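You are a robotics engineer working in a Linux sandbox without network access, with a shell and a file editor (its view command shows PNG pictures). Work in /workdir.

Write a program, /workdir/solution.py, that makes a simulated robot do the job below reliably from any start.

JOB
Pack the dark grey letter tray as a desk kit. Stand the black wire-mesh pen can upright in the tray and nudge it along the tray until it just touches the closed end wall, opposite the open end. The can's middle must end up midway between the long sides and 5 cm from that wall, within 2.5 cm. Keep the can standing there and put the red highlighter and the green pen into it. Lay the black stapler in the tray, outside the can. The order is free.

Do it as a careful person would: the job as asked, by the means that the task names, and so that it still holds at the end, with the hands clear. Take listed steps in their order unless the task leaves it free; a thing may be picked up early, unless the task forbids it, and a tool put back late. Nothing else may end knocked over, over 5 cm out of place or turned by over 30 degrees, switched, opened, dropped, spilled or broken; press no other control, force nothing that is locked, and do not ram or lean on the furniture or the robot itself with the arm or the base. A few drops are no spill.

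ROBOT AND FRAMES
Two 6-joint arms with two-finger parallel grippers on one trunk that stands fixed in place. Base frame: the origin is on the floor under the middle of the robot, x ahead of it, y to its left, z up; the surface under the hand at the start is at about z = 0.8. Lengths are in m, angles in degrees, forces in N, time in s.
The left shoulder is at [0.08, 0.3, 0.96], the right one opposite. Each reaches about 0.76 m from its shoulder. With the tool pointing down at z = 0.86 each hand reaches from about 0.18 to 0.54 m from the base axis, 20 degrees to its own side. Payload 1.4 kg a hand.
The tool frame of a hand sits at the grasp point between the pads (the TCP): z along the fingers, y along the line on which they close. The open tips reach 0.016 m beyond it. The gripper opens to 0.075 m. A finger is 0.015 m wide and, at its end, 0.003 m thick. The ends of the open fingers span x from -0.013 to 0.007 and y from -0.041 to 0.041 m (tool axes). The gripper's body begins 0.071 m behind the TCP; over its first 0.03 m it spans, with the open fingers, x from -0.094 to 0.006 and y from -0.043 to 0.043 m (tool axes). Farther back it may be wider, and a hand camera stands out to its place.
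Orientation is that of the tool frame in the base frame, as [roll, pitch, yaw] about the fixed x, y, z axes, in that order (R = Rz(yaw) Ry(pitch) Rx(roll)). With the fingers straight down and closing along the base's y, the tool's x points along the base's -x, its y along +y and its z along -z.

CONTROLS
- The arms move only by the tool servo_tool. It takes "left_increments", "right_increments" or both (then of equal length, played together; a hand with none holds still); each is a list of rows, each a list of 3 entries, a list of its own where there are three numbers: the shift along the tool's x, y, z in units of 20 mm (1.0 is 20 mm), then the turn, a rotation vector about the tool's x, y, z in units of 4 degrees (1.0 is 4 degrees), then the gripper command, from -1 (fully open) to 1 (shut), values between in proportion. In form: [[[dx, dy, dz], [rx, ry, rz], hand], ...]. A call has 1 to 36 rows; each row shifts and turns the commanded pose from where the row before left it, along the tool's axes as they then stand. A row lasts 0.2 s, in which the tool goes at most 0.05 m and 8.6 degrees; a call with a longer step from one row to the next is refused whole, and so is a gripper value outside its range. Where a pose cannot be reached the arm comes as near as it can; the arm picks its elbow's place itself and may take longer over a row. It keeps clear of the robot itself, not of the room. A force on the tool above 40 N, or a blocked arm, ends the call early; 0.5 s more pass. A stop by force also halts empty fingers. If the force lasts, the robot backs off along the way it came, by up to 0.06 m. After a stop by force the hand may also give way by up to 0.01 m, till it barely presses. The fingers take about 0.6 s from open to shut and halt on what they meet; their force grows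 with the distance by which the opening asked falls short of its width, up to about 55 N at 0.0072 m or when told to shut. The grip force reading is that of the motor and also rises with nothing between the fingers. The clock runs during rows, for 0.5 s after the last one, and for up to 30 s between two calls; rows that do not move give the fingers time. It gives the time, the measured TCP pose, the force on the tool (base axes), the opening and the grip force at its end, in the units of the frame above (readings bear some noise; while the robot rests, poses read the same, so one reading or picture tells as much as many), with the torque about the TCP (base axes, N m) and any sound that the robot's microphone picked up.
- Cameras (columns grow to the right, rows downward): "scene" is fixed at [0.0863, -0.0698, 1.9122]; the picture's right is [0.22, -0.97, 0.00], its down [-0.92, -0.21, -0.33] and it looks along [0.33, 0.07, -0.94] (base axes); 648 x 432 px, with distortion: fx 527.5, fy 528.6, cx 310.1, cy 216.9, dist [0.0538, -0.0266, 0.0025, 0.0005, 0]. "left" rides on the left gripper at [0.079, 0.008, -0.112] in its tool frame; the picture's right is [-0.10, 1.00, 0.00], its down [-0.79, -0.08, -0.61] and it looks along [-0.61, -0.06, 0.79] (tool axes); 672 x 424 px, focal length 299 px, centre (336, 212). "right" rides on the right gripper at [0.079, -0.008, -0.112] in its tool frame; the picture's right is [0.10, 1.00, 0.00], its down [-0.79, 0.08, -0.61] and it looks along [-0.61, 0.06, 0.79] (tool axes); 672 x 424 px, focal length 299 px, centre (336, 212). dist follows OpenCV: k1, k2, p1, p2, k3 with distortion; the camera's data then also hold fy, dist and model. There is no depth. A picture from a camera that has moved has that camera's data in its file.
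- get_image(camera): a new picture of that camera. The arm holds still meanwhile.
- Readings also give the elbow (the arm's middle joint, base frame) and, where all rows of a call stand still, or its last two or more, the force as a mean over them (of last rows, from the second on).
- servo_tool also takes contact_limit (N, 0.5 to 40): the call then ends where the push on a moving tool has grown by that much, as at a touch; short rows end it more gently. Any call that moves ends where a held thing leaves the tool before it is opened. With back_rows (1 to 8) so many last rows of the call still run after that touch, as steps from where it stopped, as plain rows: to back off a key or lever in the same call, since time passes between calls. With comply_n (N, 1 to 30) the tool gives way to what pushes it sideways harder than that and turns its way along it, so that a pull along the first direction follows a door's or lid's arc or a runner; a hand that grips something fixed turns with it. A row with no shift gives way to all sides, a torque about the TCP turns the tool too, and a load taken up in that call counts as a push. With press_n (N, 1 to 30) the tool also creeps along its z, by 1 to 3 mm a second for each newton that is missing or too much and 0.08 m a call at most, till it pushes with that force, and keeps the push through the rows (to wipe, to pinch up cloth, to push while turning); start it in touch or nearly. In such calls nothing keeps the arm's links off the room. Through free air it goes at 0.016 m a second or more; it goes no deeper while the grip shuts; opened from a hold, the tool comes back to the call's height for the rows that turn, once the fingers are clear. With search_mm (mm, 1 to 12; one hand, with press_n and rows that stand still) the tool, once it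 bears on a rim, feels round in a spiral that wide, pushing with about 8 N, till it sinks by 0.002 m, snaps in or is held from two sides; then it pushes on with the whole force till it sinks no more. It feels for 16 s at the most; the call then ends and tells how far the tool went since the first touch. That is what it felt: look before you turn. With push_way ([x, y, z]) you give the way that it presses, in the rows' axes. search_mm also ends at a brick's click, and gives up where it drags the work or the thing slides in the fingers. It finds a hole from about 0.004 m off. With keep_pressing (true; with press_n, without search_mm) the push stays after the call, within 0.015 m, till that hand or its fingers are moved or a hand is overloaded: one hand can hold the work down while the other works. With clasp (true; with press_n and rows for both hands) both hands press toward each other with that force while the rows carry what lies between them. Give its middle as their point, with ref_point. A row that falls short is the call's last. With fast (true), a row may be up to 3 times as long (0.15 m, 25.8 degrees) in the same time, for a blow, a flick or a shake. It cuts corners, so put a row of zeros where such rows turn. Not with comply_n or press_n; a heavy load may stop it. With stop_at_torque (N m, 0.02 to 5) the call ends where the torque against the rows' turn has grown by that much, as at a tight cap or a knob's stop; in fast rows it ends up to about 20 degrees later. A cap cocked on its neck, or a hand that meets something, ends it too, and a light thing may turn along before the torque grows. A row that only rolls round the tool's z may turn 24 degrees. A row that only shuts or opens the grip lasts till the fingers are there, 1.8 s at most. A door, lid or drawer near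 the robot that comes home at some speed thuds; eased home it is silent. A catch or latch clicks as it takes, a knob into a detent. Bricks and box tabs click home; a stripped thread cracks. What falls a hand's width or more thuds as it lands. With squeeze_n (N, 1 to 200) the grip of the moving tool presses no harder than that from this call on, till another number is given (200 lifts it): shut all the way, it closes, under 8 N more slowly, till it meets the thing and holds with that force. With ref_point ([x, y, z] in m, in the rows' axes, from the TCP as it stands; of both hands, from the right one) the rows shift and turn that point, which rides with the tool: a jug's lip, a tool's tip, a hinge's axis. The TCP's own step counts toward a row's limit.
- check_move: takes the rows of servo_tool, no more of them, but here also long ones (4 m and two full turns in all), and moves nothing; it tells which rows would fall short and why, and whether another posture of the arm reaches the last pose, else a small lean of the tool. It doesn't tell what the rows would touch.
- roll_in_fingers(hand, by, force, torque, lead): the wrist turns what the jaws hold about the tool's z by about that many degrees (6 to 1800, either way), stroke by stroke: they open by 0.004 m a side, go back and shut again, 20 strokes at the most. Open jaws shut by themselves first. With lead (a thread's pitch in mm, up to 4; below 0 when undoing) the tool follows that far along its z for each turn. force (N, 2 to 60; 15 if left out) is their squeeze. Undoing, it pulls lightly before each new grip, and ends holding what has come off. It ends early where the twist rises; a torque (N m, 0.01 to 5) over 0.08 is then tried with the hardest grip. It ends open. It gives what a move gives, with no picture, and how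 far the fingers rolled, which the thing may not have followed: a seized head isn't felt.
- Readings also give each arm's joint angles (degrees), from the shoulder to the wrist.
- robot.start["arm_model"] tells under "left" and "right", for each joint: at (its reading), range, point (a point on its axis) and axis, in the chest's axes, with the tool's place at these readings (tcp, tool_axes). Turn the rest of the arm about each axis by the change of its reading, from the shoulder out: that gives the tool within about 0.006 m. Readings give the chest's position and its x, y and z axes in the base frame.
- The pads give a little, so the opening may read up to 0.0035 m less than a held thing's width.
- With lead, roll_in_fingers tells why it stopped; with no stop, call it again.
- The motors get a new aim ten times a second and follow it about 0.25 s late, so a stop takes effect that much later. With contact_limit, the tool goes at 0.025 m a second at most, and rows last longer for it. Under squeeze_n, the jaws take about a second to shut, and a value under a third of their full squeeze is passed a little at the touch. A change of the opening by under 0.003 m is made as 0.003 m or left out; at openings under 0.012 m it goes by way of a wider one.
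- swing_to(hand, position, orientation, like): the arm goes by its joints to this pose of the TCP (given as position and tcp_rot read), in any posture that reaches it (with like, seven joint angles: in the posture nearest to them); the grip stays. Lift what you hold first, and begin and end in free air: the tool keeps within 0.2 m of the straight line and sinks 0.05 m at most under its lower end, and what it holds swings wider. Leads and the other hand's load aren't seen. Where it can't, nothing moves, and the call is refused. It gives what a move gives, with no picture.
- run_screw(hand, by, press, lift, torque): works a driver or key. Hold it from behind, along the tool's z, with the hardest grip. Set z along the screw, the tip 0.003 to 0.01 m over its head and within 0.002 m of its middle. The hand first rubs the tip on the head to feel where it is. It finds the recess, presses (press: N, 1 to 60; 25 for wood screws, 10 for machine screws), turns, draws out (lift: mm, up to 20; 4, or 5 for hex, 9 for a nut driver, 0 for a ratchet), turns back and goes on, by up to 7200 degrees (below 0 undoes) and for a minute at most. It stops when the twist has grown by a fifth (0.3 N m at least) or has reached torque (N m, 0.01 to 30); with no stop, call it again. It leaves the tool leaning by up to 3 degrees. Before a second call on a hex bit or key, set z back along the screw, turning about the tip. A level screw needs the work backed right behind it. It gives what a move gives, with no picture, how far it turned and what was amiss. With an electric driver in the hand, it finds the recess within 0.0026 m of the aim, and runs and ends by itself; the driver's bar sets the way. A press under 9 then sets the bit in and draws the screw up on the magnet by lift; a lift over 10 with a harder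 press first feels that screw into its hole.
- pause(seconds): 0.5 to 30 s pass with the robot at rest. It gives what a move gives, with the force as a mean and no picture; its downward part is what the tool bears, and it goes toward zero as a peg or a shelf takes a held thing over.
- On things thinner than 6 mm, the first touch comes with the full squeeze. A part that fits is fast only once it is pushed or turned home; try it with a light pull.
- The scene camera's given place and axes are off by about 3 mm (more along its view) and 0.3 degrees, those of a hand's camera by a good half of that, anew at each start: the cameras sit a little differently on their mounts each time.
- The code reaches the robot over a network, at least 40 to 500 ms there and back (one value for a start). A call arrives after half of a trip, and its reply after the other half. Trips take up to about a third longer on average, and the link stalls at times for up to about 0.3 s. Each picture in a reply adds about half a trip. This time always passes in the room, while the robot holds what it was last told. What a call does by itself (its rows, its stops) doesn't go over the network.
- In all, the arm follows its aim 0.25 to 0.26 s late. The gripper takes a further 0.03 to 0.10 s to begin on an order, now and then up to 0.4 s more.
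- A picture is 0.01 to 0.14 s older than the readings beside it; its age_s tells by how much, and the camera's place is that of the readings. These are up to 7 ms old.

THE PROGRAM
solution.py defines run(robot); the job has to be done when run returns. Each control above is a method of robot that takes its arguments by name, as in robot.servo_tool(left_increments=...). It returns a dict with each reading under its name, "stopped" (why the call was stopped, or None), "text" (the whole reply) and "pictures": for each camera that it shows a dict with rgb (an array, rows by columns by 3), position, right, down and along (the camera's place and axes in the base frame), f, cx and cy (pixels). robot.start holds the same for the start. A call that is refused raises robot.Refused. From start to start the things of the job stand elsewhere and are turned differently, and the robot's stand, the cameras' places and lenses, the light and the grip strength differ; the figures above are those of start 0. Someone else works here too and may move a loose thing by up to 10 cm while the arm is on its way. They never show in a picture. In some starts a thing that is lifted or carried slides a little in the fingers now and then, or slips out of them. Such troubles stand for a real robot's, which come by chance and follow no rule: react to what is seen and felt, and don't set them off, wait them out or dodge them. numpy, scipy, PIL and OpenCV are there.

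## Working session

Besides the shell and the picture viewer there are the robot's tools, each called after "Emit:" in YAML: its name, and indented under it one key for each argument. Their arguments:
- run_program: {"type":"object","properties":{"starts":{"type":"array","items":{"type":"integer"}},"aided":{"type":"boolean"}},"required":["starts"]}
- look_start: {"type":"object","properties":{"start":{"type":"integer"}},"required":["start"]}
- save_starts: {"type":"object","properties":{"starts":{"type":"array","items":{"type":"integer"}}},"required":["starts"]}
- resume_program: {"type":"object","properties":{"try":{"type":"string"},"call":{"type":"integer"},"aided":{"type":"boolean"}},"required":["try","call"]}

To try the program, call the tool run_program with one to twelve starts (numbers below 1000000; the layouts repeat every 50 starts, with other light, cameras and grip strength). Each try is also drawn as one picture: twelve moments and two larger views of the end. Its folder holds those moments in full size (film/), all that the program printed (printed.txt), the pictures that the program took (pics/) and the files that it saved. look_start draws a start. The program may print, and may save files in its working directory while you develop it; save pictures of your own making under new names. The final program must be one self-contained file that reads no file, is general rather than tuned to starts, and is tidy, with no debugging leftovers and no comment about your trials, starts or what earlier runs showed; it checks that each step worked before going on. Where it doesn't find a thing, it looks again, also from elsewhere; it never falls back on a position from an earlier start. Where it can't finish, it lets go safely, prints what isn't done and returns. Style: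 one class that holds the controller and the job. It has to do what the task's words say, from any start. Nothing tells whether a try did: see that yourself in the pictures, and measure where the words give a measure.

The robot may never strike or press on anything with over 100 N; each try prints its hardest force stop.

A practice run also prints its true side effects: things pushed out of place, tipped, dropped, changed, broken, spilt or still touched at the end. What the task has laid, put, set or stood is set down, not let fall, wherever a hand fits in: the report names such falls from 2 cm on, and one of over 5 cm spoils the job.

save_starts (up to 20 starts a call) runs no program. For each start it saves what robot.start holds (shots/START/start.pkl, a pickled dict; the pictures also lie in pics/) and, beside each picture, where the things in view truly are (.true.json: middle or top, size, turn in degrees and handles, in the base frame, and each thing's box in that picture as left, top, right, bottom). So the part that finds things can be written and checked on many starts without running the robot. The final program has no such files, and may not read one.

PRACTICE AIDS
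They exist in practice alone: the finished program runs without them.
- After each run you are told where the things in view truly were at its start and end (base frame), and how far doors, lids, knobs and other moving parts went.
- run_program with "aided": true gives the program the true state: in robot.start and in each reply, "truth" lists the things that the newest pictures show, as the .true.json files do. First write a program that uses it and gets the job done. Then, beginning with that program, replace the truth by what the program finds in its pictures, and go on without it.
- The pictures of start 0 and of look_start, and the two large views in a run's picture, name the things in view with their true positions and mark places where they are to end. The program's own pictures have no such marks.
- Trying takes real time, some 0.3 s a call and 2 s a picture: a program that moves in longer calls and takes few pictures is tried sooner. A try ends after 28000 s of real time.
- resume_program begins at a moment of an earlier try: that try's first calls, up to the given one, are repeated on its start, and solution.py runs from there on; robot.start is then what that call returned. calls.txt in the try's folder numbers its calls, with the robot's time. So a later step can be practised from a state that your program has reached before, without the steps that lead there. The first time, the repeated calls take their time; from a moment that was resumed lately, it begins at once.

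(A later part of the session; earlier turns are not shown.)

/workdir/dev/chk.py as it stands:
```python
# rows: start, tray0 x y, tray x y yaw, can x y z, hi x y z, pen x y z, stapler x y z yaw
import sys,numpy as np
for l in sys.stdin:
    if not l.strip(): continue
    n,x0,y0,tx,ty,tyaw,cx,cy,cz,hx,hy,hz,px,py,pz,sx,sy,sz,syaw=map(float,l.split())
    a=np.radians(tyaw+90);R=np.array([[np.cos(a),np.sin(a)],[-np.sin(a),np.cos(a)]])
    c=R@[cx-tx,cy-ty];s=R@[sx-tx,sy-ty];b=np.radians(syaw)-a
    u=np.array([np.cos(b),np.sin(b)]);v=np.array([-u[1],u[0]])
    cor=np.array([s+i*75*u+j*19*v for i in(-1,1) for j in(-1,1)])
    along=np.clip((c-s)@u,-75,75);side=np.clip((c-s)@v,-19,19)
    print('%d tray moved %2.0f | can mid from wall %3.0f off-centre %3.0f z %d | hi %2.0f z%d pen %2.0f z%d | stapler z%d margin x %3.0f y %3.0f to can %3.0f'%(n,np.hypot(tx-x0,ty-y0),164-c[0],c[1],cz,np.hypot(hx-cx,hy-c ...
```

Emit:
run_program:
  starts: [300,304,307,309,312,314,320,323,327,331,335,338]

```text
start 300: the program ran to its end; ended at 579 s after 246 calls; force stops 0; side effects: none; picture: runs/032_start300/film.png
truly, at the start (base frame, m): pen pot middle [0.582, -0.201, 0.849], turned -36.0 degrees; letter tray top [0.591, 0.176, 0.804], turned -12.0 degrees; highlighter middle [0.441, -0.14, 0.808], turned 132.0 degrees; pen middle [0.335, 0.024, 0.805], turned -98.0 degrees; stapler middle [0.351, 0.199, 0.816], turned -66.0 degrees; folded cleaning cloth middle [0.398, -0.378, 0.803], its own corners [[0.316, -0.301, 0.801], [0.316, -0.308, 0.803], [0.32, -0.308, 0.804], [0.327, -0.304, 0.805]], 27% lying open; stapler arm middle [0.352, 0.198, 0.841], turned to -0.0 degrees (shut 0.0, open 9.0); sponge middle [0.57, -0.4, 0.816]; top letter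 tray middle [0.591, 0.176, 0.835], turned -12.0 degrees; keyboard middle [0.455, 0.614, 0.813], turned -88.0 degrees; tube rocker power switch middle [0.631, -0.555, 0.821], turned to -12.0 degrees (shut -12.0, open 12.0); tube rocker middle [0.72, -0.45, 0.852], turned -90.0 degrees; tube rocker cradle middle [0.73, -0.45, 0.894], turned to 0.0 degrees (shut -22.0, open 22.0); blood counter tube drawer middle [0.608, 0.61, 0.902], slid to 0.0 (shut 0.0, open 0.11); counter's lyse bottle middle [0.785, 0.435, 0.884], turned -90.0 degrees; blood counter lyse feed arm middle [0.801, 0.435, 0.958], turned to -0.0 degrees (shut 0.0, open 90.0)
truly, at the end (base frame, m): pen pot middle [0.619, 0.298, 0.853], turned 19.0 degrees; highlighter middle [0.617, 0.301, 0.863], turned 169.0 degrees; pen middle [0.599, 0.289, 0.875], turned -14.0 degrees; stapler middle [0.577, 0.169, 0.82], turned -54.0 degrees; folded cleaning cloth middle [0.398, -0.378, 0.803], its own corners [[0.316, -0.301, 0.801], [0.316, -0.308, 0.803], [0.32, -0.308, 0.804], [0.327, -0.304, 0.805]], 27% lying open; keyboard middle [0.455, 0.614, 0.813], turned -88.0 degrees; blood counter tube drawer middle [0.608, 0.61, 0.902], slid to 0.0 (shut 0.0, open 0.11); sponge middle [0.57, -0.4, 0.816]
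truly, parts that move: stapler arm turns from 0 (shut) to 9 (open) degrees: -0 at the start, -0 to -0 on the way, -0 at the end; tube rocker power switch turns from -12 (shut) to 12 (open) degrees: -12 at the start, -12 to -12 on the way, -12 at the end; tube rocker cradle turns from -22 (shut) to 22 (open) degrees: 0 at the start, 0 to 0 on the way, 0 at the end; blood counter tube drawer slides from 0 (shut) to 110 (open) mm: 0 at the start, 0 to 0 on the way, 0 at the end; blood counter lyse feed arm turns from 0 (shut) to 90 (open) degrees: -0 at the start, -0 to -0 on the way, -0 at the end; blood counter control key slides from 0 (shut) to 2 (open) mm: -0 at the start, -0 to -0 on the way, -0 at the end; blood counter clean key slides from 0 (shut) to 2 (open) mm: -0 at the start, -0 to -0 on the way, -0 at the end; blood counter diluent feed arm turns from 0 (shut) to 90 (open) degrees: -0 at the start, -0 to -0 on the way, -0 at the end
The desk kit is packed.

start 304: the program ran to its end; ended at 670 s after 267 calls; force stops 0; side effects: none; picture: runs/032_start304/film.png
truly, at the start (base frame, m): pen pot middle [0.66, -0.238, 0.849], turned 161.0 degrees; letter tray top [0.757, 0.094, 0.804], turned 52.0 degrees; highlighter middle [0.434, -0.188, 0.808], turned 166.0 degrees; pen middle [0.416, 0.11, 0.805], turned 75.0 degrees; stapler middle [0.438, 0.259, 0.816], turned -158.0 degrees; stapler arm middle [0.437, 0.258, 0.841], turned to -0.0 degrees (shut 0.0, open 9.0); folded cleaning cloth middle [0.498, -0.428, 0.803], its own corners [[0.416, -0.351, 0.801], [0.416, -0.358, 0.803], [0.42, -0.358, 0.804], [0.427, -0.354, 0.805]], 27% lying open; keyboard middle [0.514, 0.61, 0.813], turned -88.0 degrees; blood counter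 tube drawer middle [0.708, 0.56, 0.902], slid to 0.0 (shut 0.0, open 0.11); top letter tray middle [0.757, 0.094, 0.835], turned 52.0 degrees
truly, at the end (base frame, m): pen pot middle [0.655, 0.161, 0.853], turned -161.0 degrees; letter tray top [0.761, 0.094, 0.804], turned 52.0 degrees; highlighter middle [0.651, 0.152, 0.864], turned 173.0 degrees; pen middle [0.649, 0.171, 0.867], turned 2.0 degrees; stapler middle [0.726, 0.076, 0.82], turned -173.0 degrees; folded cleaning cloth middle [0.498, -0.428, 0.803], its own corners [[0.416, -0.351, 0.801], [0.416, -0.358, 0.803], [0.42, -0.358, 0.804], [0.427, -0.354, 0.805]], 27% lying open; keyboard middle [0.514, 0.61, 0.813], turned -88.0 degrees
truly, parts that move: stapler arm turns from 0 (shut) to 9 (open) degrees: -0 at the start, -0 to -0 on the way, -0 at the end; blood counter tube drawer slides from 0 (shut) to 110 (open) mm: 0 at the start, 0 to 0 on the way, 0 at the end; blood counter clean key slides from 0 (shut) to 2 (open) mm: -0 at the start, -0 to -0 on the way, -0 at the end; blood counter control key slides from 0 (shut) to 2 (open) mm: -0 at the start, -0 to -0 on the way, -0 at the end; blood counter lyse feed arm turns from 0 (shut) to 90 (open) degrees: -0 at the start, -0 to -0 on the way, -0 at the end; blood counter count key slides from 0 (shut) to 2 (open) mm: -0 at the start, -0 to -0 on the way, -0 at the end; blood counter diluent feed arm turns from 0 (shut) to 90 (open) degrees: -0 at the start, -0 to -0 on the way, -0 at the end; tube rocker cradle turns from -22 (shut) to 22 (open) degrees: 0 at the start, 0 to 0 on the way, 0 at the end
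Trouble: the right hand does not see the can where it was
The desk kit is packed.

start 307: the program ran to its end; ended at 609 s after 238 calls; force stops 0; side effects: none; picture: runs/032_start307/film.png
truly, at the start (base frame, m): pen pot middle [0.584, -0.156, 0.849], turned -152.0 degrees; letter tray top [0.67, 0.186, 0.804], turned -170.0 degrees; highlighter middle [0.41, -0.021, 0.808], turned -106.0 degrees; pen middle [0.464, 0.2, 0.805], turned -95.0 degrees; stapler middle [0.362, 0.32, 0.816], turned 84.0 degrees; stapler arm middle [0.362, 0.321, 0.841], turned to -0.0 degrees (shut 0.0, open 9.0); folded cleaning cloth middle [0.448, -0.378, 0.803], its own corners [[0.366, -0.301, 0.801], [0.366, -0.308, 0.803], [0.37, -0.308, 0.804], [0.377, -0.304, 0.805]], 27% lying open; sponge middle [0.62, -0.4, 0.816]; top letter tray middle [0.67, 0.186, 0.835], turned -170.0 degrees; tube rocker power switch middle [0.681, -0.555, 0.821], turned to -12.0 degrees (shut -12.0, open 12.0); blood counter tube drawer middle [0.658, 0.61, 0.902], slid to 0.0 (shut 0.0, open 0.11); tube rocker middle [0.77, -0.45, 0.852], turned -90.0 degrees; tube rocker cradle middle [0.78, -0.45, 0.894], turned to 0.0 degrees (shut -22.0, open 22.0)
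truly, at the end (base frame, m): pen pot middle [0.697, 0.064, 0.853], turned -90.0 degrees; letter tray top [0.671, 0.186, 0.804], turned -170.0 degrees; highlighter middle [0.696, 0.071, 0.863], turned -17.0 degrees; pen middle [0.676, 0.058, 0.873], turned 152.0 degrees; stapler middle [0.652, 0.291, 0.82], turned 18.0 degrees; folded cleaning cloth middle [0.448, -0.378, 0.803], its own corners [[0.366, -0.301, 0.801], [0.366, -0.308, 0.803], [0.37, -0.308, 0.804], [0.377, -0.304, 0.805]], 27% lying open; blood counter control key middle [0.638, 0.535, 1.025], slid to -0.0 (shut 0.0, open 0.002); blood counter clean key middle [0.638, 0.535, 1.06], slid to -0.0 (shut 0.0, open 0.002)
truly, parts that move: stapler arm turns from 0 (shut) to 9 (open) degrees: -0 at the start, -0 to -0 on the way, -0 at the end; tube rocker power switch turns from -12 (shut) to 12 (open) degrees: -12 at the start, -12 to -12 on the way, -12 at the end; blood counter tube drawer slides from 0 (shut) to 110 (open) mm: 0 at the start, 0 to 0 on the way, 0 at the end; tube rocker cradle turns from -22 (shut) to 22 (open) degrees: 0 at the start, 0 to 0 on the way, 0 at the end; blood counter control key slides from 0 (shut) to 2 (open) mm: -0 at the start, -0 to -0 on the way, -0 at the end; blood counter clean key slides from 0 (shut) to 2 (open) mm: -0 at the start, -0 to -0 on the way, -0 at the end; blood counter count key slides from 0 (shut) to 2 (open) mm: -0 at the start, -0 to -0 on the way, -0 at the end; blood counter lyse feed arm turns from 0 (shut) to 90 (open) degrees: -0 at the start, -0 to -0 on the way, -0 at the end
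Trouble: the left arm was stopped: stopped in row 6 (left hand): the held thing left the tool; the commanded pose is now the measured one
Trouble: the left arm was stopped: stopped in row 6 (left hand): the held thing left the tool; the commanded pose is now the measured one
The desk kit is packed.

start 309: the program ran to its end; ended at 583 s after 242 calls; force stops 0; side effects: none; picture: runs/032_start309/film.png
truly, at the start (base frame, m): pen pot middle [0.656, -0.186, 0.849], turned 136.0 degrees; letter tray top [0.809, 0.121, 0.804], turned 164.0 degrees; highlighter middle [0.557, -0.058, 0.808], turned -53.0 degrees; pen middle [0.543, 0.156, 0.805], turned -152.0 degrees; stapler middle [0.384, 0.358, 0.816], turned -131.0 degrees; stapler arm middle [0.383, 0.357, 0.841], turned to -0.0 degrees (shut 0.0, open 9.0); folded cleaning cloth middle [0.448, -0.378, 0.803], its own corners [[0.366, -0.301, 0.801], [0.366, -0.308, 0.803], [0.37, -0.308, 0.804], [0.377, -0.304, 0.805]], 27% lying open; sponge middle [0.62, -0.4, 0.816]; tube rocker power switch middle [0.681, -0.555, 0.821], turned to -12.0 degrees (shut -12.0, open 12.0); keyboard middle [0.54, 0.66, 0.813], turned -88.0 degrees; blood counter tube drawer middle [0.658, 0.61, 0.902], slid to 0.0 (shut 0.0, open 0.11); tube rocker middle [0.77, -0.45, 0.852], turned -90.0 degrees; tube rocker cradle middle [0.78, -0.45, 0.894], turned to 0.0 degrees (shut -22.0, open 22.0)
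truly, at the end (base frame, m): pen pot middle [0.779, 0.004, 0.853], turned 125.0 degrees; highlighter middle [0.774, 0.009, 0.863], turned 24.0 degrees; pen middle [0.777, -0.007, 0.868], turned -162.0 degrees; stapler middle [0.797, 0.099, 0.82], turned 165.0 degrees; folded cleaning cloth middle [0.448, -0.378, 0.803], its own corners [[0.366, -0.301, 0.801], [0.366, -0.308, 0.803], [0.37, -0.308, 0.804], [0.377, -0.304, 0.805]], 27% lying open; keyboard middle [0.54, 0.66, 0.813], turned -88.0 degrees
truly, parts that move: stapler arm turns from 0 (shut) to 9 (open) degrees: -0 at the start, -0 to -0 on the way, -0 at the end; tube rocker power switch turns from -12 (shut) to 12 (open) degrees: -12 at the start, -12 to -12 on the way, -12 at the end; blood counter tube drawer slides from 0 (shut) to 110 (open) mm: 0 at the start, 0 to 0 on the way, 0 at the end; tube rocker cradle turns from -22 (shut) to 22 (open) degrees: 0 at the start, 0 to 0 on the way, 0 at the end; blood counter control key slides from 0 (shut) to 2 (open) mm: -0 at the start, -0 to -0 on the way, -0 at the end; blood counter clean key slides from 0 (shut) to 2 (open) mm: -0 at the start, -0 to -0 on the way, -0 at the end; blood counter lyse feed arm turns from 0 (shut) to 90 (open) degrees: -0 at the start, -0 to -0 on the way, -0 at the end; blood counter diluent feed arm turns from 0 (shut) to 90 (open) degrees: -0 at the start, -0 to -0 on the way, -0 at the end
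Trouble: the right hand does not see the can where it was
The desk kit is packed.

start 312: the program ran to its end; ended at 568 s after 199 calls; force stops 0; side effects: none; picture: runs/032_start312/film.png
truly, at the start (base frame, m): pen pot middle [0.471, -0.299, 0.849], turned 9.0 degrees; letter tray top [0.654, -0.001, 0.804], turned -110.0 degrees; highlighter middle [0.329, -0.301, 0.808], turned -72.0 degrees; pen middle [0.3, -0.086, 0.805], turned -10.0 degrees; stapler middle [0.315, 0.143, 0.816], turned 140.0 degrees; folded cleaning cloth middle [0.348, -0.478, 0.803], its own corners [[0.266, -0.401, 0.801], [0.266, -0.408, 0.803], [0.27, -0.408, 0.804], [0.277, -0.404, 0.805]], 27% lying open; stapler arm middle [0.314, 0.144, 0.841], turned to -0.0 degrees (shut 0.0, open 9.0); keyboard middle [0.405, 0.474, 0.813], turned -88.0 degrees; blood counter control key middle [0.538, 0.435, 1.025], slid to -0.0 (shut 0.0, open 0.002); blood counter clean key middle [0.538, 0.435, 1.06], slid to -0.0 (shut 0.0, open 0.002); blood counter tube drawer middle [0.558, 0.51, 0.902], slid to 0.0 (shut 0.0, open 0.11); sponge middle [0.52, -0.5, 0.816]; blood counter count key middle [0.538, 0.5, 1.06], slid to -0.0 (shut 0.0, open 0.002); tube rocker power switch middle [0.581, -0.655, 0.821], turned to -12.0 degrees (shut -12.0, open 12.0); tip cabinet top drawer middle [0.453, -0.678, 0.613], slid to 0.0 (shut 0.0, open 0.4); counter's lyse bottle middle [0.735, 0.335, 0.884], turned -90.0 degrees
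truly, at the end (base frame, m): pen pot middle [0.773, -0.04, 0.853], turned 86.0 degrees; letter tray top [0.654, -0.001, 0.804], turned -110.0 degrees; highlighter middle [0.788, -0.027, 0.869], turned 28.0 degrees; pen middle [0.75, -0.053, 0.877], turned -130.0 degrees; stapler middle [0.629, 0.05, 0.82], turned 160.0 degrees; folded cleaning cloth middle [0.348, -0.478, 0.803], its own corners [[0.266, -0.401, 0.801], [0.266, -0.408, 0.803], [0.27, -0.408, 0.804], [0.277, -0.404, 0.805]], 27% lying open; keyboard middle [0.405, 0.474, 0.813], turned -88.0 degrees; blood counter count key middle [0.538, 0.5, 1.06], slid to -0.0 (shut 0.0, open 0.002); blood counter clean key middle [0.538, 0.435, 1.06], slid to -0.0 (shut 0.0, open 0.002); blood counter control key middle [0.538, 0.435, 1.025], slid to -0.0 (shut 0.0, open 0.002); sponge middle [0.52, -0.5, 0.816]; blood counter tube drawer middle [0.558, 0.51, 0.902], slid to 0.0 (shut 0.0, open 0.11); tube rocker power switch middle [0.581, -0.655, 0.821], turned to -12.0 degrees (shut -12.0, open 12.0)
truly, parts that move: stapler arm turns from 0 (shut) to 9 (open) degrees: -0 at the start, -0 to -0 on the way, -0 at the end; blood counter control key slides from 0 (shut) to 2 (open) mm: -0 at the start, -0 to -0 on the way, -0 at the end; blood counter clean key slides from 0 (shut) to 2 (open) mm: -0 at the start, -0 to -0 on the way, -0 at the end; blood counter tube drawer slides from 0 (shut) to 110 (open) mm: 0 at the start, 0 to 0 on the way, 0 at the end; blood counter count key slides from 0 (shut) to 2 (open) mm: -0 at the start, -0 to -0 on the way, -0 at the end; tube rocker power switch turns from -12 (shut) to 12 (open) degrees: -12 at the start, -12 to -12 on the way, -12 at the end; tip cabinet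 top drawer slides from 0 (shut) to 400 (open) mm: 0 at the start, 0 to 0 on the way, 0 at the end; tube rocker cradle turns from -22 (shut) to 22 (open) degrees: 0 at the start, 0 to 0 on the way, 0 at the end
Trouble: the left hand does not see the stapler where it was
The desk kit is packed.

start 314: the program ran to its end; ended at 471 s after 180 calls; force stops 0; side effects: none; picture: runs/032_start314/film.png
truly, at the start (base frame, m): pen pot middle [0.502, -0.129, 0.849], turned -34.0 degrees; letter tray top [0.626, 0.247, 0.804], turned -2.0 degrees; highlighter middle [0.432, 0.028, 0.808], turned -118.0 degrees; pen middle [0.358, 0.1, 0.805], turned 104.0 degrees; stapler middle [0.403, 0.333, 0.816], turned -48.0 degrees; stapler arm middle [0.404, 0.332, 0.841], turned to -0.0 degrees (shut 0.0, open 9.0); folded cleaning cloth middle [0.448, -0.328, 0.803], its own corners [[0.366, -0.251, 0.801], [0.366, -0.258, 0.803], [0.37, -0.258, 0.804], [0.377, -0.254, 0.805]], 27% lying open; sponge middle [0.62, -0.35, 0.816]; top letter tray middle [0.626, 0.247, 0.835], turned -2.0 degrees; tube rocker power switch middle [0.681, -0.505, 0.821], turned to -12.0 degrees (shut -12.0, open 12.0); tip cabinet top drawer middle [0.553, -0.528, 0.613], slid to 0.0 (shut 0.0, open 0.4); tube rocker middle [0.77, -0.4, 0.852], turned -90.0 degrees; tube rocker cradle middle [0.78, -0.4, 0.894], turned to 0.0 degrees (shut -22.0, open 22.0); blood counter control key middle [0.638, 0.585, 1.025], slid to -0.0 (shut 0.0, open 0.002); blood counter clean key middle [0.638, 0.585, 1.06], slid to -0.0 (shut 0.0, open 0.002); keyboard middle [0.46, 0.71, 0.813], turned -88.0 degrees
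truly, at the end (base frame, m): pen pot middle [0.633, 0.372, 0.853], turned 21.0 degrees; letter tray top [0.627, 0.248, 0.804], turned -2.0 degrees; highlighter middle [0.652, 0.369, 0.869], turned 59.0 degrees; pen middle [0.648, 0.357, 0.875], turned 166.0 degrees; stapler middle [0.609, 0.2, 0.82], turned -49.0 degrees; keyboard middle [0.46, 0.71, 0.813], turned -88.0 degrees; folded cleaning cloth middle [0.448, -0.328, 0.803], its own corners [[0.366, -0.251, 0.801], [0.366, -0.258, 0.803], [0.37, -0.258, 0.804], [0.377, -0.254, 0.805]], 27% lying open; blood counter control key middle [0.638, 0.585, 1.025], slid to -0.0 (shut 0.0, open 0.002); blood counter clean key middle [0.638, 0.585, 1.06], slid to -0.0 (shut 0.0, open 0.002); blood counter count key middle [0.638, 0.65, 1.06], slid to -0.0 (shut 0.0, open 0.002)
truly, parts that move: stapler arm turns from 0 (shut) to 9 (open) degrees: -0 at the start, -0 to -0 on the way, -0 at the end; tube rocker power switch turns from -12 (shut) to 12 (open) degrees: -12 at the start, -12 to -12 on the way, -12 at the end; tip cabinet top drawer slides from 0 (shut) to 400 (open) mm: 0 at the start, 0 to 0 on the way, 0 at the end; tube rocker cradle turns from -22 (shut) to 22 (open) degrees: 0 at the start, 0 to 0 on the way, 0 at the end; blood counter control key slides from 0 (shut) to 2 (open) mm: -0 at the start, -0 to -0 on the way, -0 at the end; blood counter clean key slides from 0 (shut) to 2 (open) mm: -0 at the start, -0 to -0 on the way, -0 at the end; blood counter count key slides from 0 (shut) to 2 (open) mm: -0 at the start, -0 to -0 on the way, -0 at the end; blood counter lyse feed arm turns from 0 (shut) to 90 (open) degrees: -0 at the start, -0 to -0 on the way, -0 at the end
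The desk kit is packed.

start 320: the program ran to its end; ended at 490 s after 196 calls; force stops 0; side effects: none; picture: runs/032_start320/film.png
truly, at the start (base frame, m): pen pot middle [0.571, -0.049, 0.849], turned 40.0 degrees; letter tray top [0.555, 0.255, 0.804], turned -179.0 degrees; highlighter middle [0.447, -0.129, 0.808], turned -117.0 degrees; pen middle [0.364, 0.048, 0.805], turned -59.0 degrees; stapler middle [0.369, 0.268, 0.816], turned -76.0 degrees; stapler arm middle [0.369, 0.267, 0.841], turned to -0.0 degrees (shut 0.0, open 9.0); folded cleaning cloth middle [0.398, -0.428, 0.803], its own corners [[0.316, -0.351, 0.801], [0.316, -0.358, 0.803], [0.32, -0.358, 0.804], [0.327, -0.354, 0.805]], 27% lying open; top letter tray middle [0.555, 0.255, 0.835], turned -179.0 degrees; sponge middle [0.57, -0.45, 0.816]; blood counter control key middle [0.588, 0.485, 1.025], slid to -0.0 (shut 0.0, open 0.002); blood counter clean key middle [0.588, 0.485, 1.06], slid to -0.0 (shut 0.0, open 0.002); blood counter tube drawer middle [0.608, 0.56, 0.902], slid to 0.0 (shut 0.0, open 0.11); blood counter count key middle [0.588, 0.55, 1.06], slid to -0.0 (shut 0.0, open 0.002); tube rocker middle [0.72, -0.5, 0.852], turned -90.0 degrees; tube rocker cradle middle [0.73, -0.5, 0.894], turned to 0.0 degrees (shut -22.0, open 22.0); tube rocker power switch middle [0.631, -0.605, 0.821], turned to -12.0 degrees (shut -12.0, open 12.0)
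truly, at the end (base frame, m): pen pot middle [0.559, 0.129, 0.853], turned 79.0 degrees; letter tray top [0.556, 0.254, 0.804], turned -179.0 degrees; highlighter middle [0.569, 0.14, 0.869], turned 47.0 degrees; pen middle [0.579, 0.115, 0.876], turned -24.0 degrees; stapler middle [0.544, 0.294, 0.82], turned -74.0 degrees; folded cleaning cloth middle [0.398, -0.428, 0.803], its own corners [[0.316, -0.351, 0.801], [0.316, -0.358, 0.803], [0.32, -0.358, 0.804], [0.327, -0.354, 0.805]], 27% lying open; keyboard middle [0.455, 0.683, 0.813], turned -88.0 degrees; blood counter control key middle [0.588, 0.485, 1.025], slid to -0.0 (shut 0.0, open 0.002); blood counter clean key middle [0.588, 0.485, 1.06], slid to -0.0 (shut 0.0, open 0.002); blood counter count key middle [0.588, 0.55, 1.06], slid to -0.0 (shut 0.0, open 0.002); blood counter tube drawer middle [0.608, 0.56, 0.902], slid to 0.0 (shut 0.0, open 0.11); sponge middle [0.57, -0.45, 0.816]; stapler arm middle [0.544, 0.293, 0.845], turned to -0.0 degrees (shut 0.0, open 9.0)
truly, parts that move: stapler arm turns from 0 (shut) to 9 (open) degrees: -0 at the start, -0 to -0 on the way, -0 at the end; blood counter control key slides from 0 (shut) to 2 (open) mm: -0 at the start, -0 to -0 on the way, -0 at the end; blood counter clean key slides from 0 (shut) to 2 (open) mm: -0 at the start, -0 to -0 on the way, -0 at the end; blood counter tube drawer slides from 0 (shut) to 110 (open) mm: 0 at the start, 0 to 0 on the way, 0 at the end; blood counter count key slides from 0 (shut) to 2 (open) mm: -0 at the start, -0 to -0 on the way, -0 at the end; tube rocker cradle turns from -22 (shut) to 22 (open) degrees: 0 at the start, 0 to 0 on the way, 0 at the end; tube rocker power switch turns from -12 (shut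) to 12 (open) degrees: -12 at the start, -12 to -12 on the way, -12 at the end; blood counter lyse feed arm turns from 0 (shut) to 90 (open) degrees: -0 at the start, -0 to -0 on the way, -0 at the end
Trouble: the can is no longer where it was
The desk kit is packed.

start 323: the program ran to its end; ended at 647 s after 222 calls; force stops 0; side effects: none; picture: runs/032_start323/film.png
truly, at the start (base frame, m): pen pot middle [0.492, -0.201, 0.849], turned -54.0 degrees; letter tray top [0.595, 0.141, 0.804], turned -55.0 degrees; highlighter middle [0.252, -0.195, 0.808], turned 101.0 degrees; pen middle [0.259, 0.102, 0.805], turned -73.0 degrees; stapler middle [0.331, 0.269, 0.816], turned -87.0 degrees; stapler arm middle [0.331, 0.268, 0.841], turned to -0.0 degrees (shut 0.0, open 9.0); folded cleaning cloth middle [0.348, -0.378, 0.803], its own corners [[0.266, -0.301, 0.801], [0.266, -0.308, 0.803], [0.27, -0.308, 0.804], [0.277, -0.304, 0.805]], 27% lying open; sponge middle [0.52, -0.4, 0.816]; top letter tray middle [0.595, 0.141, 0.835], turned -55.0 degrees; keyboard middle [0.405, 0.586, 0.813], turned -88.0 degrees; blood counter control key middle [0.538, 0.535, 1.025], slid to -0.0 (shut 0.0, open 0.002); tube rocker middle [0.67, -0.45, 0.852], turned -90.0 degrees; tube rocker power switch middle [0.581, -0.555, 0.821], turned to -12.0 degrees (shut -12.0, open 12.0); tube rocker cradle middle [0.68, -0.45, 0.894], turned to 0.0 degrees (shut -22.0, open 22.0); blood counter clean key middle [0.538, 0.535, 1.06], slid to -0.0 (shut 0.0, open 0.002); blood counter tube drawer middle [0.558, 0.61, 0.902], slid to 0.0 (shut 0.0, open 0.11)
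truly, at the end (base frame, m): pen pot middle [0.7, 0.211, 0.853], turned -7.0 degrees; letter tray top [0.597, 0.142, 0.804], turned -55.0 degrees; highlighter middle [0.719, 0.214, 0.869], turned 4.0 degrees; pen middle [0.713, 0.188, 0.877], turned -57.0 degrees; stapler middle [0.526, 0.1, 0.82], turned -32.0 degrees; folded cleaning cloth middle [0.348, -0.378, 0.803], its own corners [[0.266, -0.301, 0.801], [0.266, -0.308, 0.803], [0.27, -0.308, 0.804], [0.277, -0.304, 0.805]], 27% lying open; keyboard middle [0.405, 0.586, 0.813], turned -88.0 degrees; blood counter control key middle [0.538, 0.535, 1.025], slid to -0.0 (shut 0.0, open 0.002); blood counter clean key middle [0.538, 0.535, 1.06], slid to -0.0 (shut 0.0, open 0.002); blood counter tube drawer middle [0.558, 0.61, 0.902], slid to 0.0 (shut 0.0, open 0.11); sponge middle [0.52, -0.4, 0.816]; tube rocker power switch middle [0.581, -0.555, 0.821], turned to -12.0 degrees (shut -12.0, open 12.0)
truly, parts that move: stapler arm turns from 0 (shut) to 9 (open) degrees: -0 at the start, -0 to -0 on the way, -0 at the end; blood counter control key slides from 0 (shut) to 2 (open) mm: -0 at the start, -0 to -0 on the way, -0 at the end; tube rocker power switch turns from -12 (shut) to 12 (open) degrees: -12 at the start, -12 to -12 on the way, -12 at the end; tube rocker cradle turns from -22 (shut) to 22 (open) degrees: 0 at the start, 0 to 0 on the way, 0 at the end; blood counter clean key slides from 0 (shut) to 2 (open) mm: -0 at the start, -0 to -0 on the way, -0 at the end; blood counter tube drawer slides from 0 (shut) to 110 (open) mm: 0 at the start, 0 to 0 on the way, 0 at the end; blood counter lyse feed arm turns from 0 (shut) to 90 (open) degrees: -0 at the start, -0 to -0 on the way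, -0 at the end; blood counter diluent feed arm turns from 0 (shut) to 90 (open) degrees: -0 at the start, -0 to -0 on the way, -0 at the end
The desk kit is packed.

start 327: the program ran to its end; ended at 434 s after 185 calls; force stops 0; side effects: none; picture: runs/032_start327/film.png
truly, at the start (base frame, m): pen pot middle [0.69, 0.108, 0.849], turned 160.0 degrees; letter tray top [0.63, 0.356, 0.804], turned 180.0 degrees; highlighter middle [0.552, 0.073, 0.808], turned 44.0 degrees; pen middle [0.464, 0.36, 0.805], turned -89.0 degrees; stapler middle [0.352, 0.366, 0.816], turned -85.0 degrees; stapler arm middle [0.352, 0.365, 0.841], turned to -0.0 degrees (shut 0.0, open 9.0); folded cleaning cloth middle [0.448, -0.328, 0.803], its own corners [[0.366, -0.251, 0.801], [0.366, -0.258, 0.803], [0.37, -0.258, 0.804], [0.377, -0.254, 0.805]], 27% lying open; sponge middle [0.62, -0.35, 0.816]; top letter tray middle [0.63, 0.356, 0.835], turned 180.0 degrees; tube rocker power switch middle [0.681, -0.505, 0.821], turned to -12.0 degrees (shut -12.0, open 12.0); tube rocker middle [0.77, -0.4, 0.852], turned -90.0 degrees; tube rocker cradle middle [0.78, -0.4, 0.894], turned to 0.0 degrees (shut -22.0, open 22.0); blood counter clean key middle [0.638, 0.585, 1.06], slid to -0.0 (shut 0.0, open 0.002); blood counter tube drawer middle [0.658, 0.66, 0.902], slid to 0.0 (shut 0.0, open 0.11)
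truly, at the end (base frame, m): pen pot middle [0.631, 0.231, 0.853], turned -179.0 degrees; letter tray top [0.63, 0.355, 0.804], turned -180.0 degrees; highlighter middle [0.649, 0.232, 0.869], turned 3.0 degrees; pen middle [0.615, 0.222, 0.874], turned 24.0 degrees; stapler middle [0.627, 0.36, 0.82], turned -156.0 degrees; folded cleaning cloth middle [0.448, -0.328, 0.803], its own corners [[0.366, -0.251, 0.801], [0.366, -0.258, 0.803], [0.37, -0.258, 0.804], [0.377, -0.254, 0.805]], 27% lying open; blood counter clean key middle [0.638, 0.585, 1.06], slid to -0.0 (shut 0.0, open 0.002)
truly, parts that move: stapler arm turns from 0 (shut) to 9 (open) degrees: -0 at the start, -0 to -0 on the way, -0 at the end; tube rocker power switch turns from -12 (shut) to 12 (open) degrees: -12 at the start, -12 to -12 on the way, -12 at the end; tube rocker cradle turns from -22 (shut) to 22 (open) degrees: 0 at the start, 0 to 0 on the way, 0 at the end; blood counter clean key slides from 0 (shut) to 2 (open) mm: -0 at the start, -0 to -0 on the way, -0 at the end; blood counter tube drawer slides from 0 (shut) to 110 (open) mm: 0 at the start, 0 to 0 on the way, 0 at the end; blood counter control key slides from 0 (shut) to 2 (open) mm: -0 at the start, -0 to -0 on the way, -0 at the end; blood counter lyse feed arm turns from 0 (shut) to 90 (open) degrees: -0 at the start, -0 to -0 on the way, -0 at the end; blood counter diluent feed arm turns from 0 (shut) to 90 (open) degrees: -0 at the start, -0 to -0 on the way, -0 at the end
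The desk kit is packed.

start 331: the program ran to its end; ended at 579 s after 229 calls; force stops 0; side effects: none; picture: runs/032_start331/film.png
truly, at the start (base frame, m): pen pot middle [0.658, -0.215, 0.849], turned 53.0 degrees; letter tray top [0.635, 0.061, 0.804], turned 173.0 degrees; highlighter middle [0.332, -0.22, 0.808], turned 85.0 degrees; pen middle [0.364, -0.008, 0.805], turned -23.0 degrees; stapler middle [0.336, 0.165, 0.816], turned 82.0 degrees; stapler arm middle [0.336, 0.166, 0.841], turned to -0.0 degrees (shut 0.0, open 9.0); folded cleaning cloth middle [0.398, -0.528, 0.803], its own corners [[0.316, -0.451, 0.801], [0.316, -0.458, 0.803], [0.32, -0.458, 0.804], [0.327, -0.454, 0.805]], 27% lying open; blood counter control key middle [0.588, 0.385, 1.025], slid to -0.0 (shut 0.0, open 0.002); blood counter tube drawer middle [0.608, 0.46, 0.902], slid to 0.0 (shut 0.0, open 0.11); blood counter clean key middle [0.588, 0.385, 1.06], slid to -0.0 (shut 0.0, open 0.002); keyboard middle [0.455, 0.556, 0.813], turned -88.0 degrees; blood counter count key middle [0.588, 0.45, 1.06], slid to -0.0 (shut 0.0, open 0.002); sponge middle [0.57, -0.55, 0.816]; top letter tray middle [0.635, 0.061, 0.835], turned 173.0 degrees; counter's lyse bottle middle [0.785, 0.285, 0.884], turned -90.0 degrees; blood counter lyse feed arm middle [0.801, 0.285, 0.958], turned to -0.0 degrees (shut 0.0, open 90.0)
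truly, at the end (base frame, m): pen pot middle [0.626, -0.064, 0.853], turned 62.0 degrees; letter tray top [0.636, 0.06, 0.804], turned 173.0 degrees; highlighter middle [0.643, -0.06, 0.869], turned -21.0 degrees; stapler middle [0.648, 0.163, 0.82], turned 163.0 degrees; folded cleaning cloth middle [0.398, -0.528, 0.803], its own corners [[0.316, -0.451, 0.801], [0.316, -0.458, 0.803], [0.32, -0.458, 0.804], [0.327, -0.454, 0.805]], 27% lying open; keyboard middle [0.455, 0.556, 0.813], turned -88.0 degrees; blood counter count key middle [0.588, 0.45, 1.06], slid to -0.0 (shut 0.0, open 0.002); blood counter control key middle [0.588, 0.385, 1.025], slid to -0.0 (shut 0.0, open 0.002); blood counter clean key middle [0.588, 0.385, 1.06], slid to -0.0 (shut 0.0, open 0.002); blood counter tube drawer middle [0.608, 0.46, 0.902], slid to 0.0 (shut 0.0, open 0.11); sponge middle [0.57, -0.55, 0.816]
truly, parts that move: stapler arm turns from 0 (shut) to 9 (open) degrees: -0 at the start, -0 to -0 on the way, -0 at the end; blood counter control key slides from 0 (shut) to 2 (open) mm: -0 at the start, -0 to -0 on the way, -0 at the end; blood counter tube drawer slides from 0 (shut) to 110 (open) mm: 0 at the start, 0 to 0 on the way, 0 at the end; blood counter clean key slides from 0 (shut) to 2 (open) mm: -0 at the start, -0 to -0 on the way, -0 at the end; blood counter count key slides from 0 (shut) to 2 (open) mm: -0 at the start, -0 to -0 on the way, -0 at the end; blood counter lyse feed arm turns from 0 (shut) to 90 (open) degrees: -0 at the start, -0 to -0 on the way, -0 at the end; tube rocker cradle turns from -22 (shut) to 22 (open) degrees: 0 at the start, 0 to 0 on the way, 0 at the end; blood counter diluent feed arm turns from 0 (shut) to 90 (open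) degrees: -0 at the start, -0 to -0 on the way, -0 at the end
Trouble: the right arm was stopped: stopped in row 7 (right hand): the held thing left the tool; the commanded pose is now the measured one
Trouble: the right arm was stopped: stopped in row 19 (right hand): the held thing left the tool; the commanded pose is now the measured one
The desk kit is packed.

start 335: the program ran to its end; ended at 721 s after 271 calls; force stops 0; side effects: none; picture: runs/032_start335/film.png
truly, at the start (base frame, m): pen pot middle [0.57, -0.164, 0.849], turned 13.0 degrees; letter tray top [0.632, 0.172, 0.804], turned -167.0 degrees; highlighter middle [0.431, -0.13, 0.808], turned 34.0 degrees; pen middle [0.389, 0.061, 0.805], turned 158.0 degrees; stapler middle [0.395, 0.219, 0.816], turned -85.0 degrees; stapler arm middle [0.395, 0.218, 0.841], turned to -0.0 degrees (shut 0.0, open 9.0); folded cleaning cloth middle [0.448, -0.478, 0.803], its own corners [[0.366, -0.401, 0.801], [0.366, -0.408, 0.803], [0.37, -0.408, 0.804], [0.377, -0.404, 0.805]], 27% lying open; top letter tray middle [0.632, 0.172, 0.835], turned -167.0 degrees; sponge middle [0.62, -0.5, 0.816]; blood counter control key middle [0.638, 0.435, 1.025], slid to -0.0 (shut 0.0, open 0.002); blood counter clean key middle [0.638, 0.435, 1.06], slid to -0.0 (shut 0.0, open 0.002); blood counter tube drawer middle [0.658, 0.51, 0.902], slid to 0.0 (shut 0.0, open 0.11); blood counter count key middle [0.638, 0.5, 1.06], slid to -0.0 (shut 0.0, open 0.002); keyboard middle [0.505, 0.675, 0.813], turned -88.0 degrees; deep cabinet top drawer middle [0.531, 0.415, 0.502], slid to 0.0 (shut 0.0, open 0.4); counter's lyse bottle middle [0.835, 0.335, 0.884], turned -90.0 degrees
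truly, at the end (base frame, m): pen pot middle [0.673, 0.045, 0.853], turned 14.0 degrees; letter tray top [0.643, 0.165, 0.804], turned -167.0 degrees; highlighter middle [0.691, 0.057, 0.869], turned 161.0 degrees; pen middle [0.667, 0.024, 0.875], turned -106.0 degrees; stapler middle [0.601, 0.206, 0.82], turned -46.0 degrees; folded cleaning cloth middle [0.448, -0.478, 0.803], its own corners [[0.366, -0.401, 0.801], [0.366, -0.408, 0.803], [0.37, -0.408, 0.804], [0.377, -0.404, 0.805]], 27% lying open; keyboard middle [0.505, 0.675, 0.813], turned -88.0 degrees; blood counter count key middle [0.638, 0.5, 1.06], slid to -0.0 (shut 0.0, open 0.002); blood counter control key middle [0.638, 0.435, 1.025], slid to -0.0 (shut 0.0, open 0.002); blood counter clean key middle [0.638, 0.435, 1.06], slid to -0.0 (shut 0.0, open 0.002)
truly, parts that move: stapler arm turns from 0 (shut) to 9 (open) degrees: -0 at the start, -0 to 1.1 on the way, -0 at the end; blood counter control key slides from 0 (shut) to 2 (open) mm: -0 at the start, -0 to -0 on the way, -0 at the end; blood counter clean key slides from 0 (shut) to 2 (open) mm: -0 at the start, -0 to -0 on the way, -0 at the end; blood counter tube drawer slides from 0 (shut) to 110 (open) mm: 0 at the start, 0 to 0 on the way, 0 at the end; blood counter count key slides from 0 (shut) to 2 (open) mm: -0 at the start, -0 to -0 on the way, -0 at the end; deep cabinet top drawer slides from 0 (shut) to 400 (open) mm: 0 at the start, 0 to 0 on the way, 0 at the end; blood counter lyse feed arm turns from 0 (shut) to 90 (open) degrees: -0 at the start, -0 to -0 on the way, -0 at the end; blood counter diluent feed arm turns from 0 (shut) to 90 (open) degrees: -0 at the start, -0 to -0 on the way, -0 at the end
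Trouble: the can is no longer where it was
Trouble: the left arm was stopped: stopped in row 8 (left hand): the held thing left the tool; the commanded pose is now the measured one
Trouble: the left arm was stopped: stopped in row 7 (left hand): the held thing left the tool; the commanded pose is now the measured one
Trouble: the left arm was stopped: stopped in row 7 (left hand): the held thing left the tool; the commanded pose is now the measured one
The desk kit is packed.

start 338: the program ran to its end; ended at 468 s after 183 calls; force stops 0; side effects: none; picture: runs/032_start338/film.png
truly, at the start (base frame, m): pen pot middle [0.516, -0.185, 0.849], turned -93.0 degrees; letter tray top [0.625, 0.163, 0.804], turned -166.0 degrees; highlighter middle [0.371, -0.119, 0.808], turned -47.0 degrees; pen middle [0.387, 0.176, 0.805], turned 77.0 degrees; stapler middle [0.414, 0.335, 0.816], turned -94.0 degrees; stapler arm middle [0.414, 0.334, 0.841], turned to -0.0 degrees (shut 0.0, open 9.0); folded cleaning cloth middle [0.448, -0.378, 0.803], its own corners [[0.366, -0.301, 0.801], [0.366, -0.308, 0.803], [0.37, -0.308, 0.804], [0.377, -0.304, 0.805]], 27% lying open; sponge middle [0.62, -0.4, 0.816]; top letter tray middle [0.625, 0.163, 0.835], turned -166.0 degrees; blood counter control key middle [0.638, 0.535, 1.025], slid to -0.0 (shut 0.0, open 0.002); keyboard middle [0.463, 0.66, 0.813], turned -88.0 degrees; blood counter clean key middle [0.638, 0.535, 1.06], slid to -0.0 (shut 0.0, open 0.002); tube rocker power switch middle [0.681, -0.555, 0.821], turned to -12.0 degrees (shut -12.0, open 12.0); tube rocker middle [0.77, -0.45, 0.852], turned -90.0 degrees; blood counter tube drawer middle [0.658, 0.61, 0.902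], slid to 0.0 (shut 0.0, open 0.11); tube rocker cradle middle [0.78, -0.45, 0.894], turned to 0.0 degrees (shut -22.0, open 22.0)
truly, at the end (base frame, m): pen pot middle [0.658, 0.042, 0.853], turned -89.0 degrees; letter tray top [0.625, 0.162, 0.804], turned -166.0 degrees; highlighter middle [0.674, 0.048, 0.869], turned 59.0 degrees; pen middle [0.659, 0.021, 0.876], turned 112.0 degrees; stapler middle [0.598, 0.253, 0.82], turned -154.0 degrees; folded cleaning cloth middle [0.448, -0.378, 0.803], its own corners [[0.366, -0.301, 0.801], [0.366, -0.308, 0.803], [0.37, -0.308, 0.804], [0.377, -0.304, 0.805]], 27% lying open; keyboard middle [0.463, 0.66, 0.813], turned -88.0 degrees; blood counter control key middle [0.638, 0.535, 1.025], slid to -0.0 (shut 0.0, open 0.002); blood counter clean key middle [0.638, 0.535, 1.06], slid to -0.0 (shut 0.0, open 0.002); blood counter count key middle [0.638, 0.6, 1.06], slid to -0.0 (shut 0.0, open 0.002)
truly, parts that move: stapler arm turns from 0 (shut) to 9 (open) degrees: -0 at the start, -0 to -0 on the way, -0 at the end; blood counter control key slides from 0 (shut) to 2 (open) mm: -0 at the start, -0 to -0 on the way, -0 at the end; blood counter clean key slides from 0 (shut) to 2 (open) mm: -0 at the start, -0 to -0 on the way, -0 at the end; tube rocker power switch turns from -12 (shut) to 12 (open) degrees: -12 at the start, -12 to -12 on the way, -12 at the end; blood counter tube drawer slides from 0 (shut) to 110 (open) mm: 0 at the start, 0 to 0 on the way, 0 at the end; tube rocker cradle turns from -22 (shut) to 22 (open) degrees: 0 at the start, 0 to 0 on the way, 0 at the end; blood counter count key slides from 0 (shut) to 2 (open) mm: -0 at the start, -0 to -0 on the way, -0 at the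 end; blood counter lyse feed arm turns from 0 (shut) to 90 (open) degrees: -0 at the start, -0 to -0 on the way, -0 at the end
The desk kit is packed.
```

```bash
cd /workdir && python3 dev/chk.py <<'E'
300 591 176 591 176 -12 619 298 853 617 301 863 599 289 875 577 169 820 -54
304 757 94 761 94 52 655 161 853 651 152 864 649 171 867 726 76 820 -173
307 670 186 671 186 -170 697 64 853 696 71 863 676 58 873 652 291 820 18
309 809 121 809 121 164 779 4 853 774 9 863 777 -7 868 797 99 820 165
312 654 -1 654 -1 -110 773 -40 853 788 -27 869 750 -53 877 629 50 820 160
314 626 247 627 248 -2 633 372 853 652 369 869 648 357 875 609 200 820 -49
320 555 255 556 254 -179 559 129 853 569 140 869 579 115 876 544 294 820 -74
323 595 141 597 142 -55 700 211 853 719 214 869 713 188 877 526 100 820 -32
327 630 356 630 355 180 631 231 853 649 232 869 615 222 874 627 360 820 -156
331 635 61 636 60 173 626 -64 853 643 -60 869 626 -64 0 648 163 820 163
335 632 172 643 165 -167 673 45 853 691 57 869 667 24 875 601 206 820 -46
338 625 163 625 162 -166 658 42 853 674 48 869 659 21 876 598 253 820 -154
E
ls runs/032_start331 runs/032_start331/film; ls runs/032_start331/pics | tail -12
```

```text
300 tray moved  0 | can mid from wall  39 off-centre  -2 z 853 | hi  4 z863 pen 22 z875 | stapler z820 margin x  90 y  37 to can  51
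304 tray moved  4 | can mid from wall  39 off-centre  12 z 853 | hi 10 z864 pen 12 z867 | stapler z820 margin x  81 y  15 to can  34
307 tray moved  1 | can mid from wall  39 off-centre   4 z 853 | hi  7 z863 pen 22 z873 | stapler z820 margin x  28 y  40 to can 171
309 tray moved  0 | can mid from wall  43 off-centre   3 z 853 | hi  7 z863 pen 11 z868 | stapler z820 margin x 119 y  37 to can  37
312 tray moved  0 | can mid from wall  39 off-centre   4 z 853 | hi 20 z869 pen 26 z877 | stapler z820 margin x  48 y  59 to can  53
314 tray moved  1 | can mid from wall  40 off-centre  -2 z 853 | hi 19 z869 pen 21 z875 | stapler z820 margin x  48 y  36 to can  79
320 tray moved  1 | can mid from wall  39 off-centre   1 z 853 | hi 15 z869 pen 24 z876 | stapler z820 margin x  46 y  68 to can  49
323 tray moved  2 | can mid from wall  40 off-centre  -3 z 853 | hi 19 z869 pen 26 z877 | stapler z820 margin x  35 y  35 to can 128
327 tray moved  1 | can mid from wall  40 off-centre   1 z 853 | hi 18 z869 pen 18 z874 | stapler z820 margin x 111 y  38 to can  60
331 tray moved  1 | can mid from wall  40 off-centre   5 z 853 | hi 17 z869 pen  0 z0 | stapler z820 margin x  29 y  40 to can 165
335 tray moved 13 | can mid from wall  40 off-centre   2 z 853 | hi 22 z869 pen 22 z875 | stapler z820 margin x  41 y  31 to can  60
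338 tray moved  1 | can mid from wall  40 off-centre   3 z 853 | hi 17 z869 pen 21 z876 | stapler z820 margin x  35 y  36 to can 157
runs/032_start331:
calls.txt
film
film.png
pics
printed.txt
solution.py

runs/032_start331/film:
00_0s.png
01_36s.png
02_78s.png
03_107s.png
04_161s.png
05_223s.png
06_254s.png
07_332s.png
08_410s.png
09_480s.png
10_516s.png
11_579s.png
247_scene.json
247_scene.png
249_right.json
249_right.png
251_right.json
251_right.png
257_scene.json
257_scene.png
258_right.json
258_right.png
260_right.json
260_right.png
```

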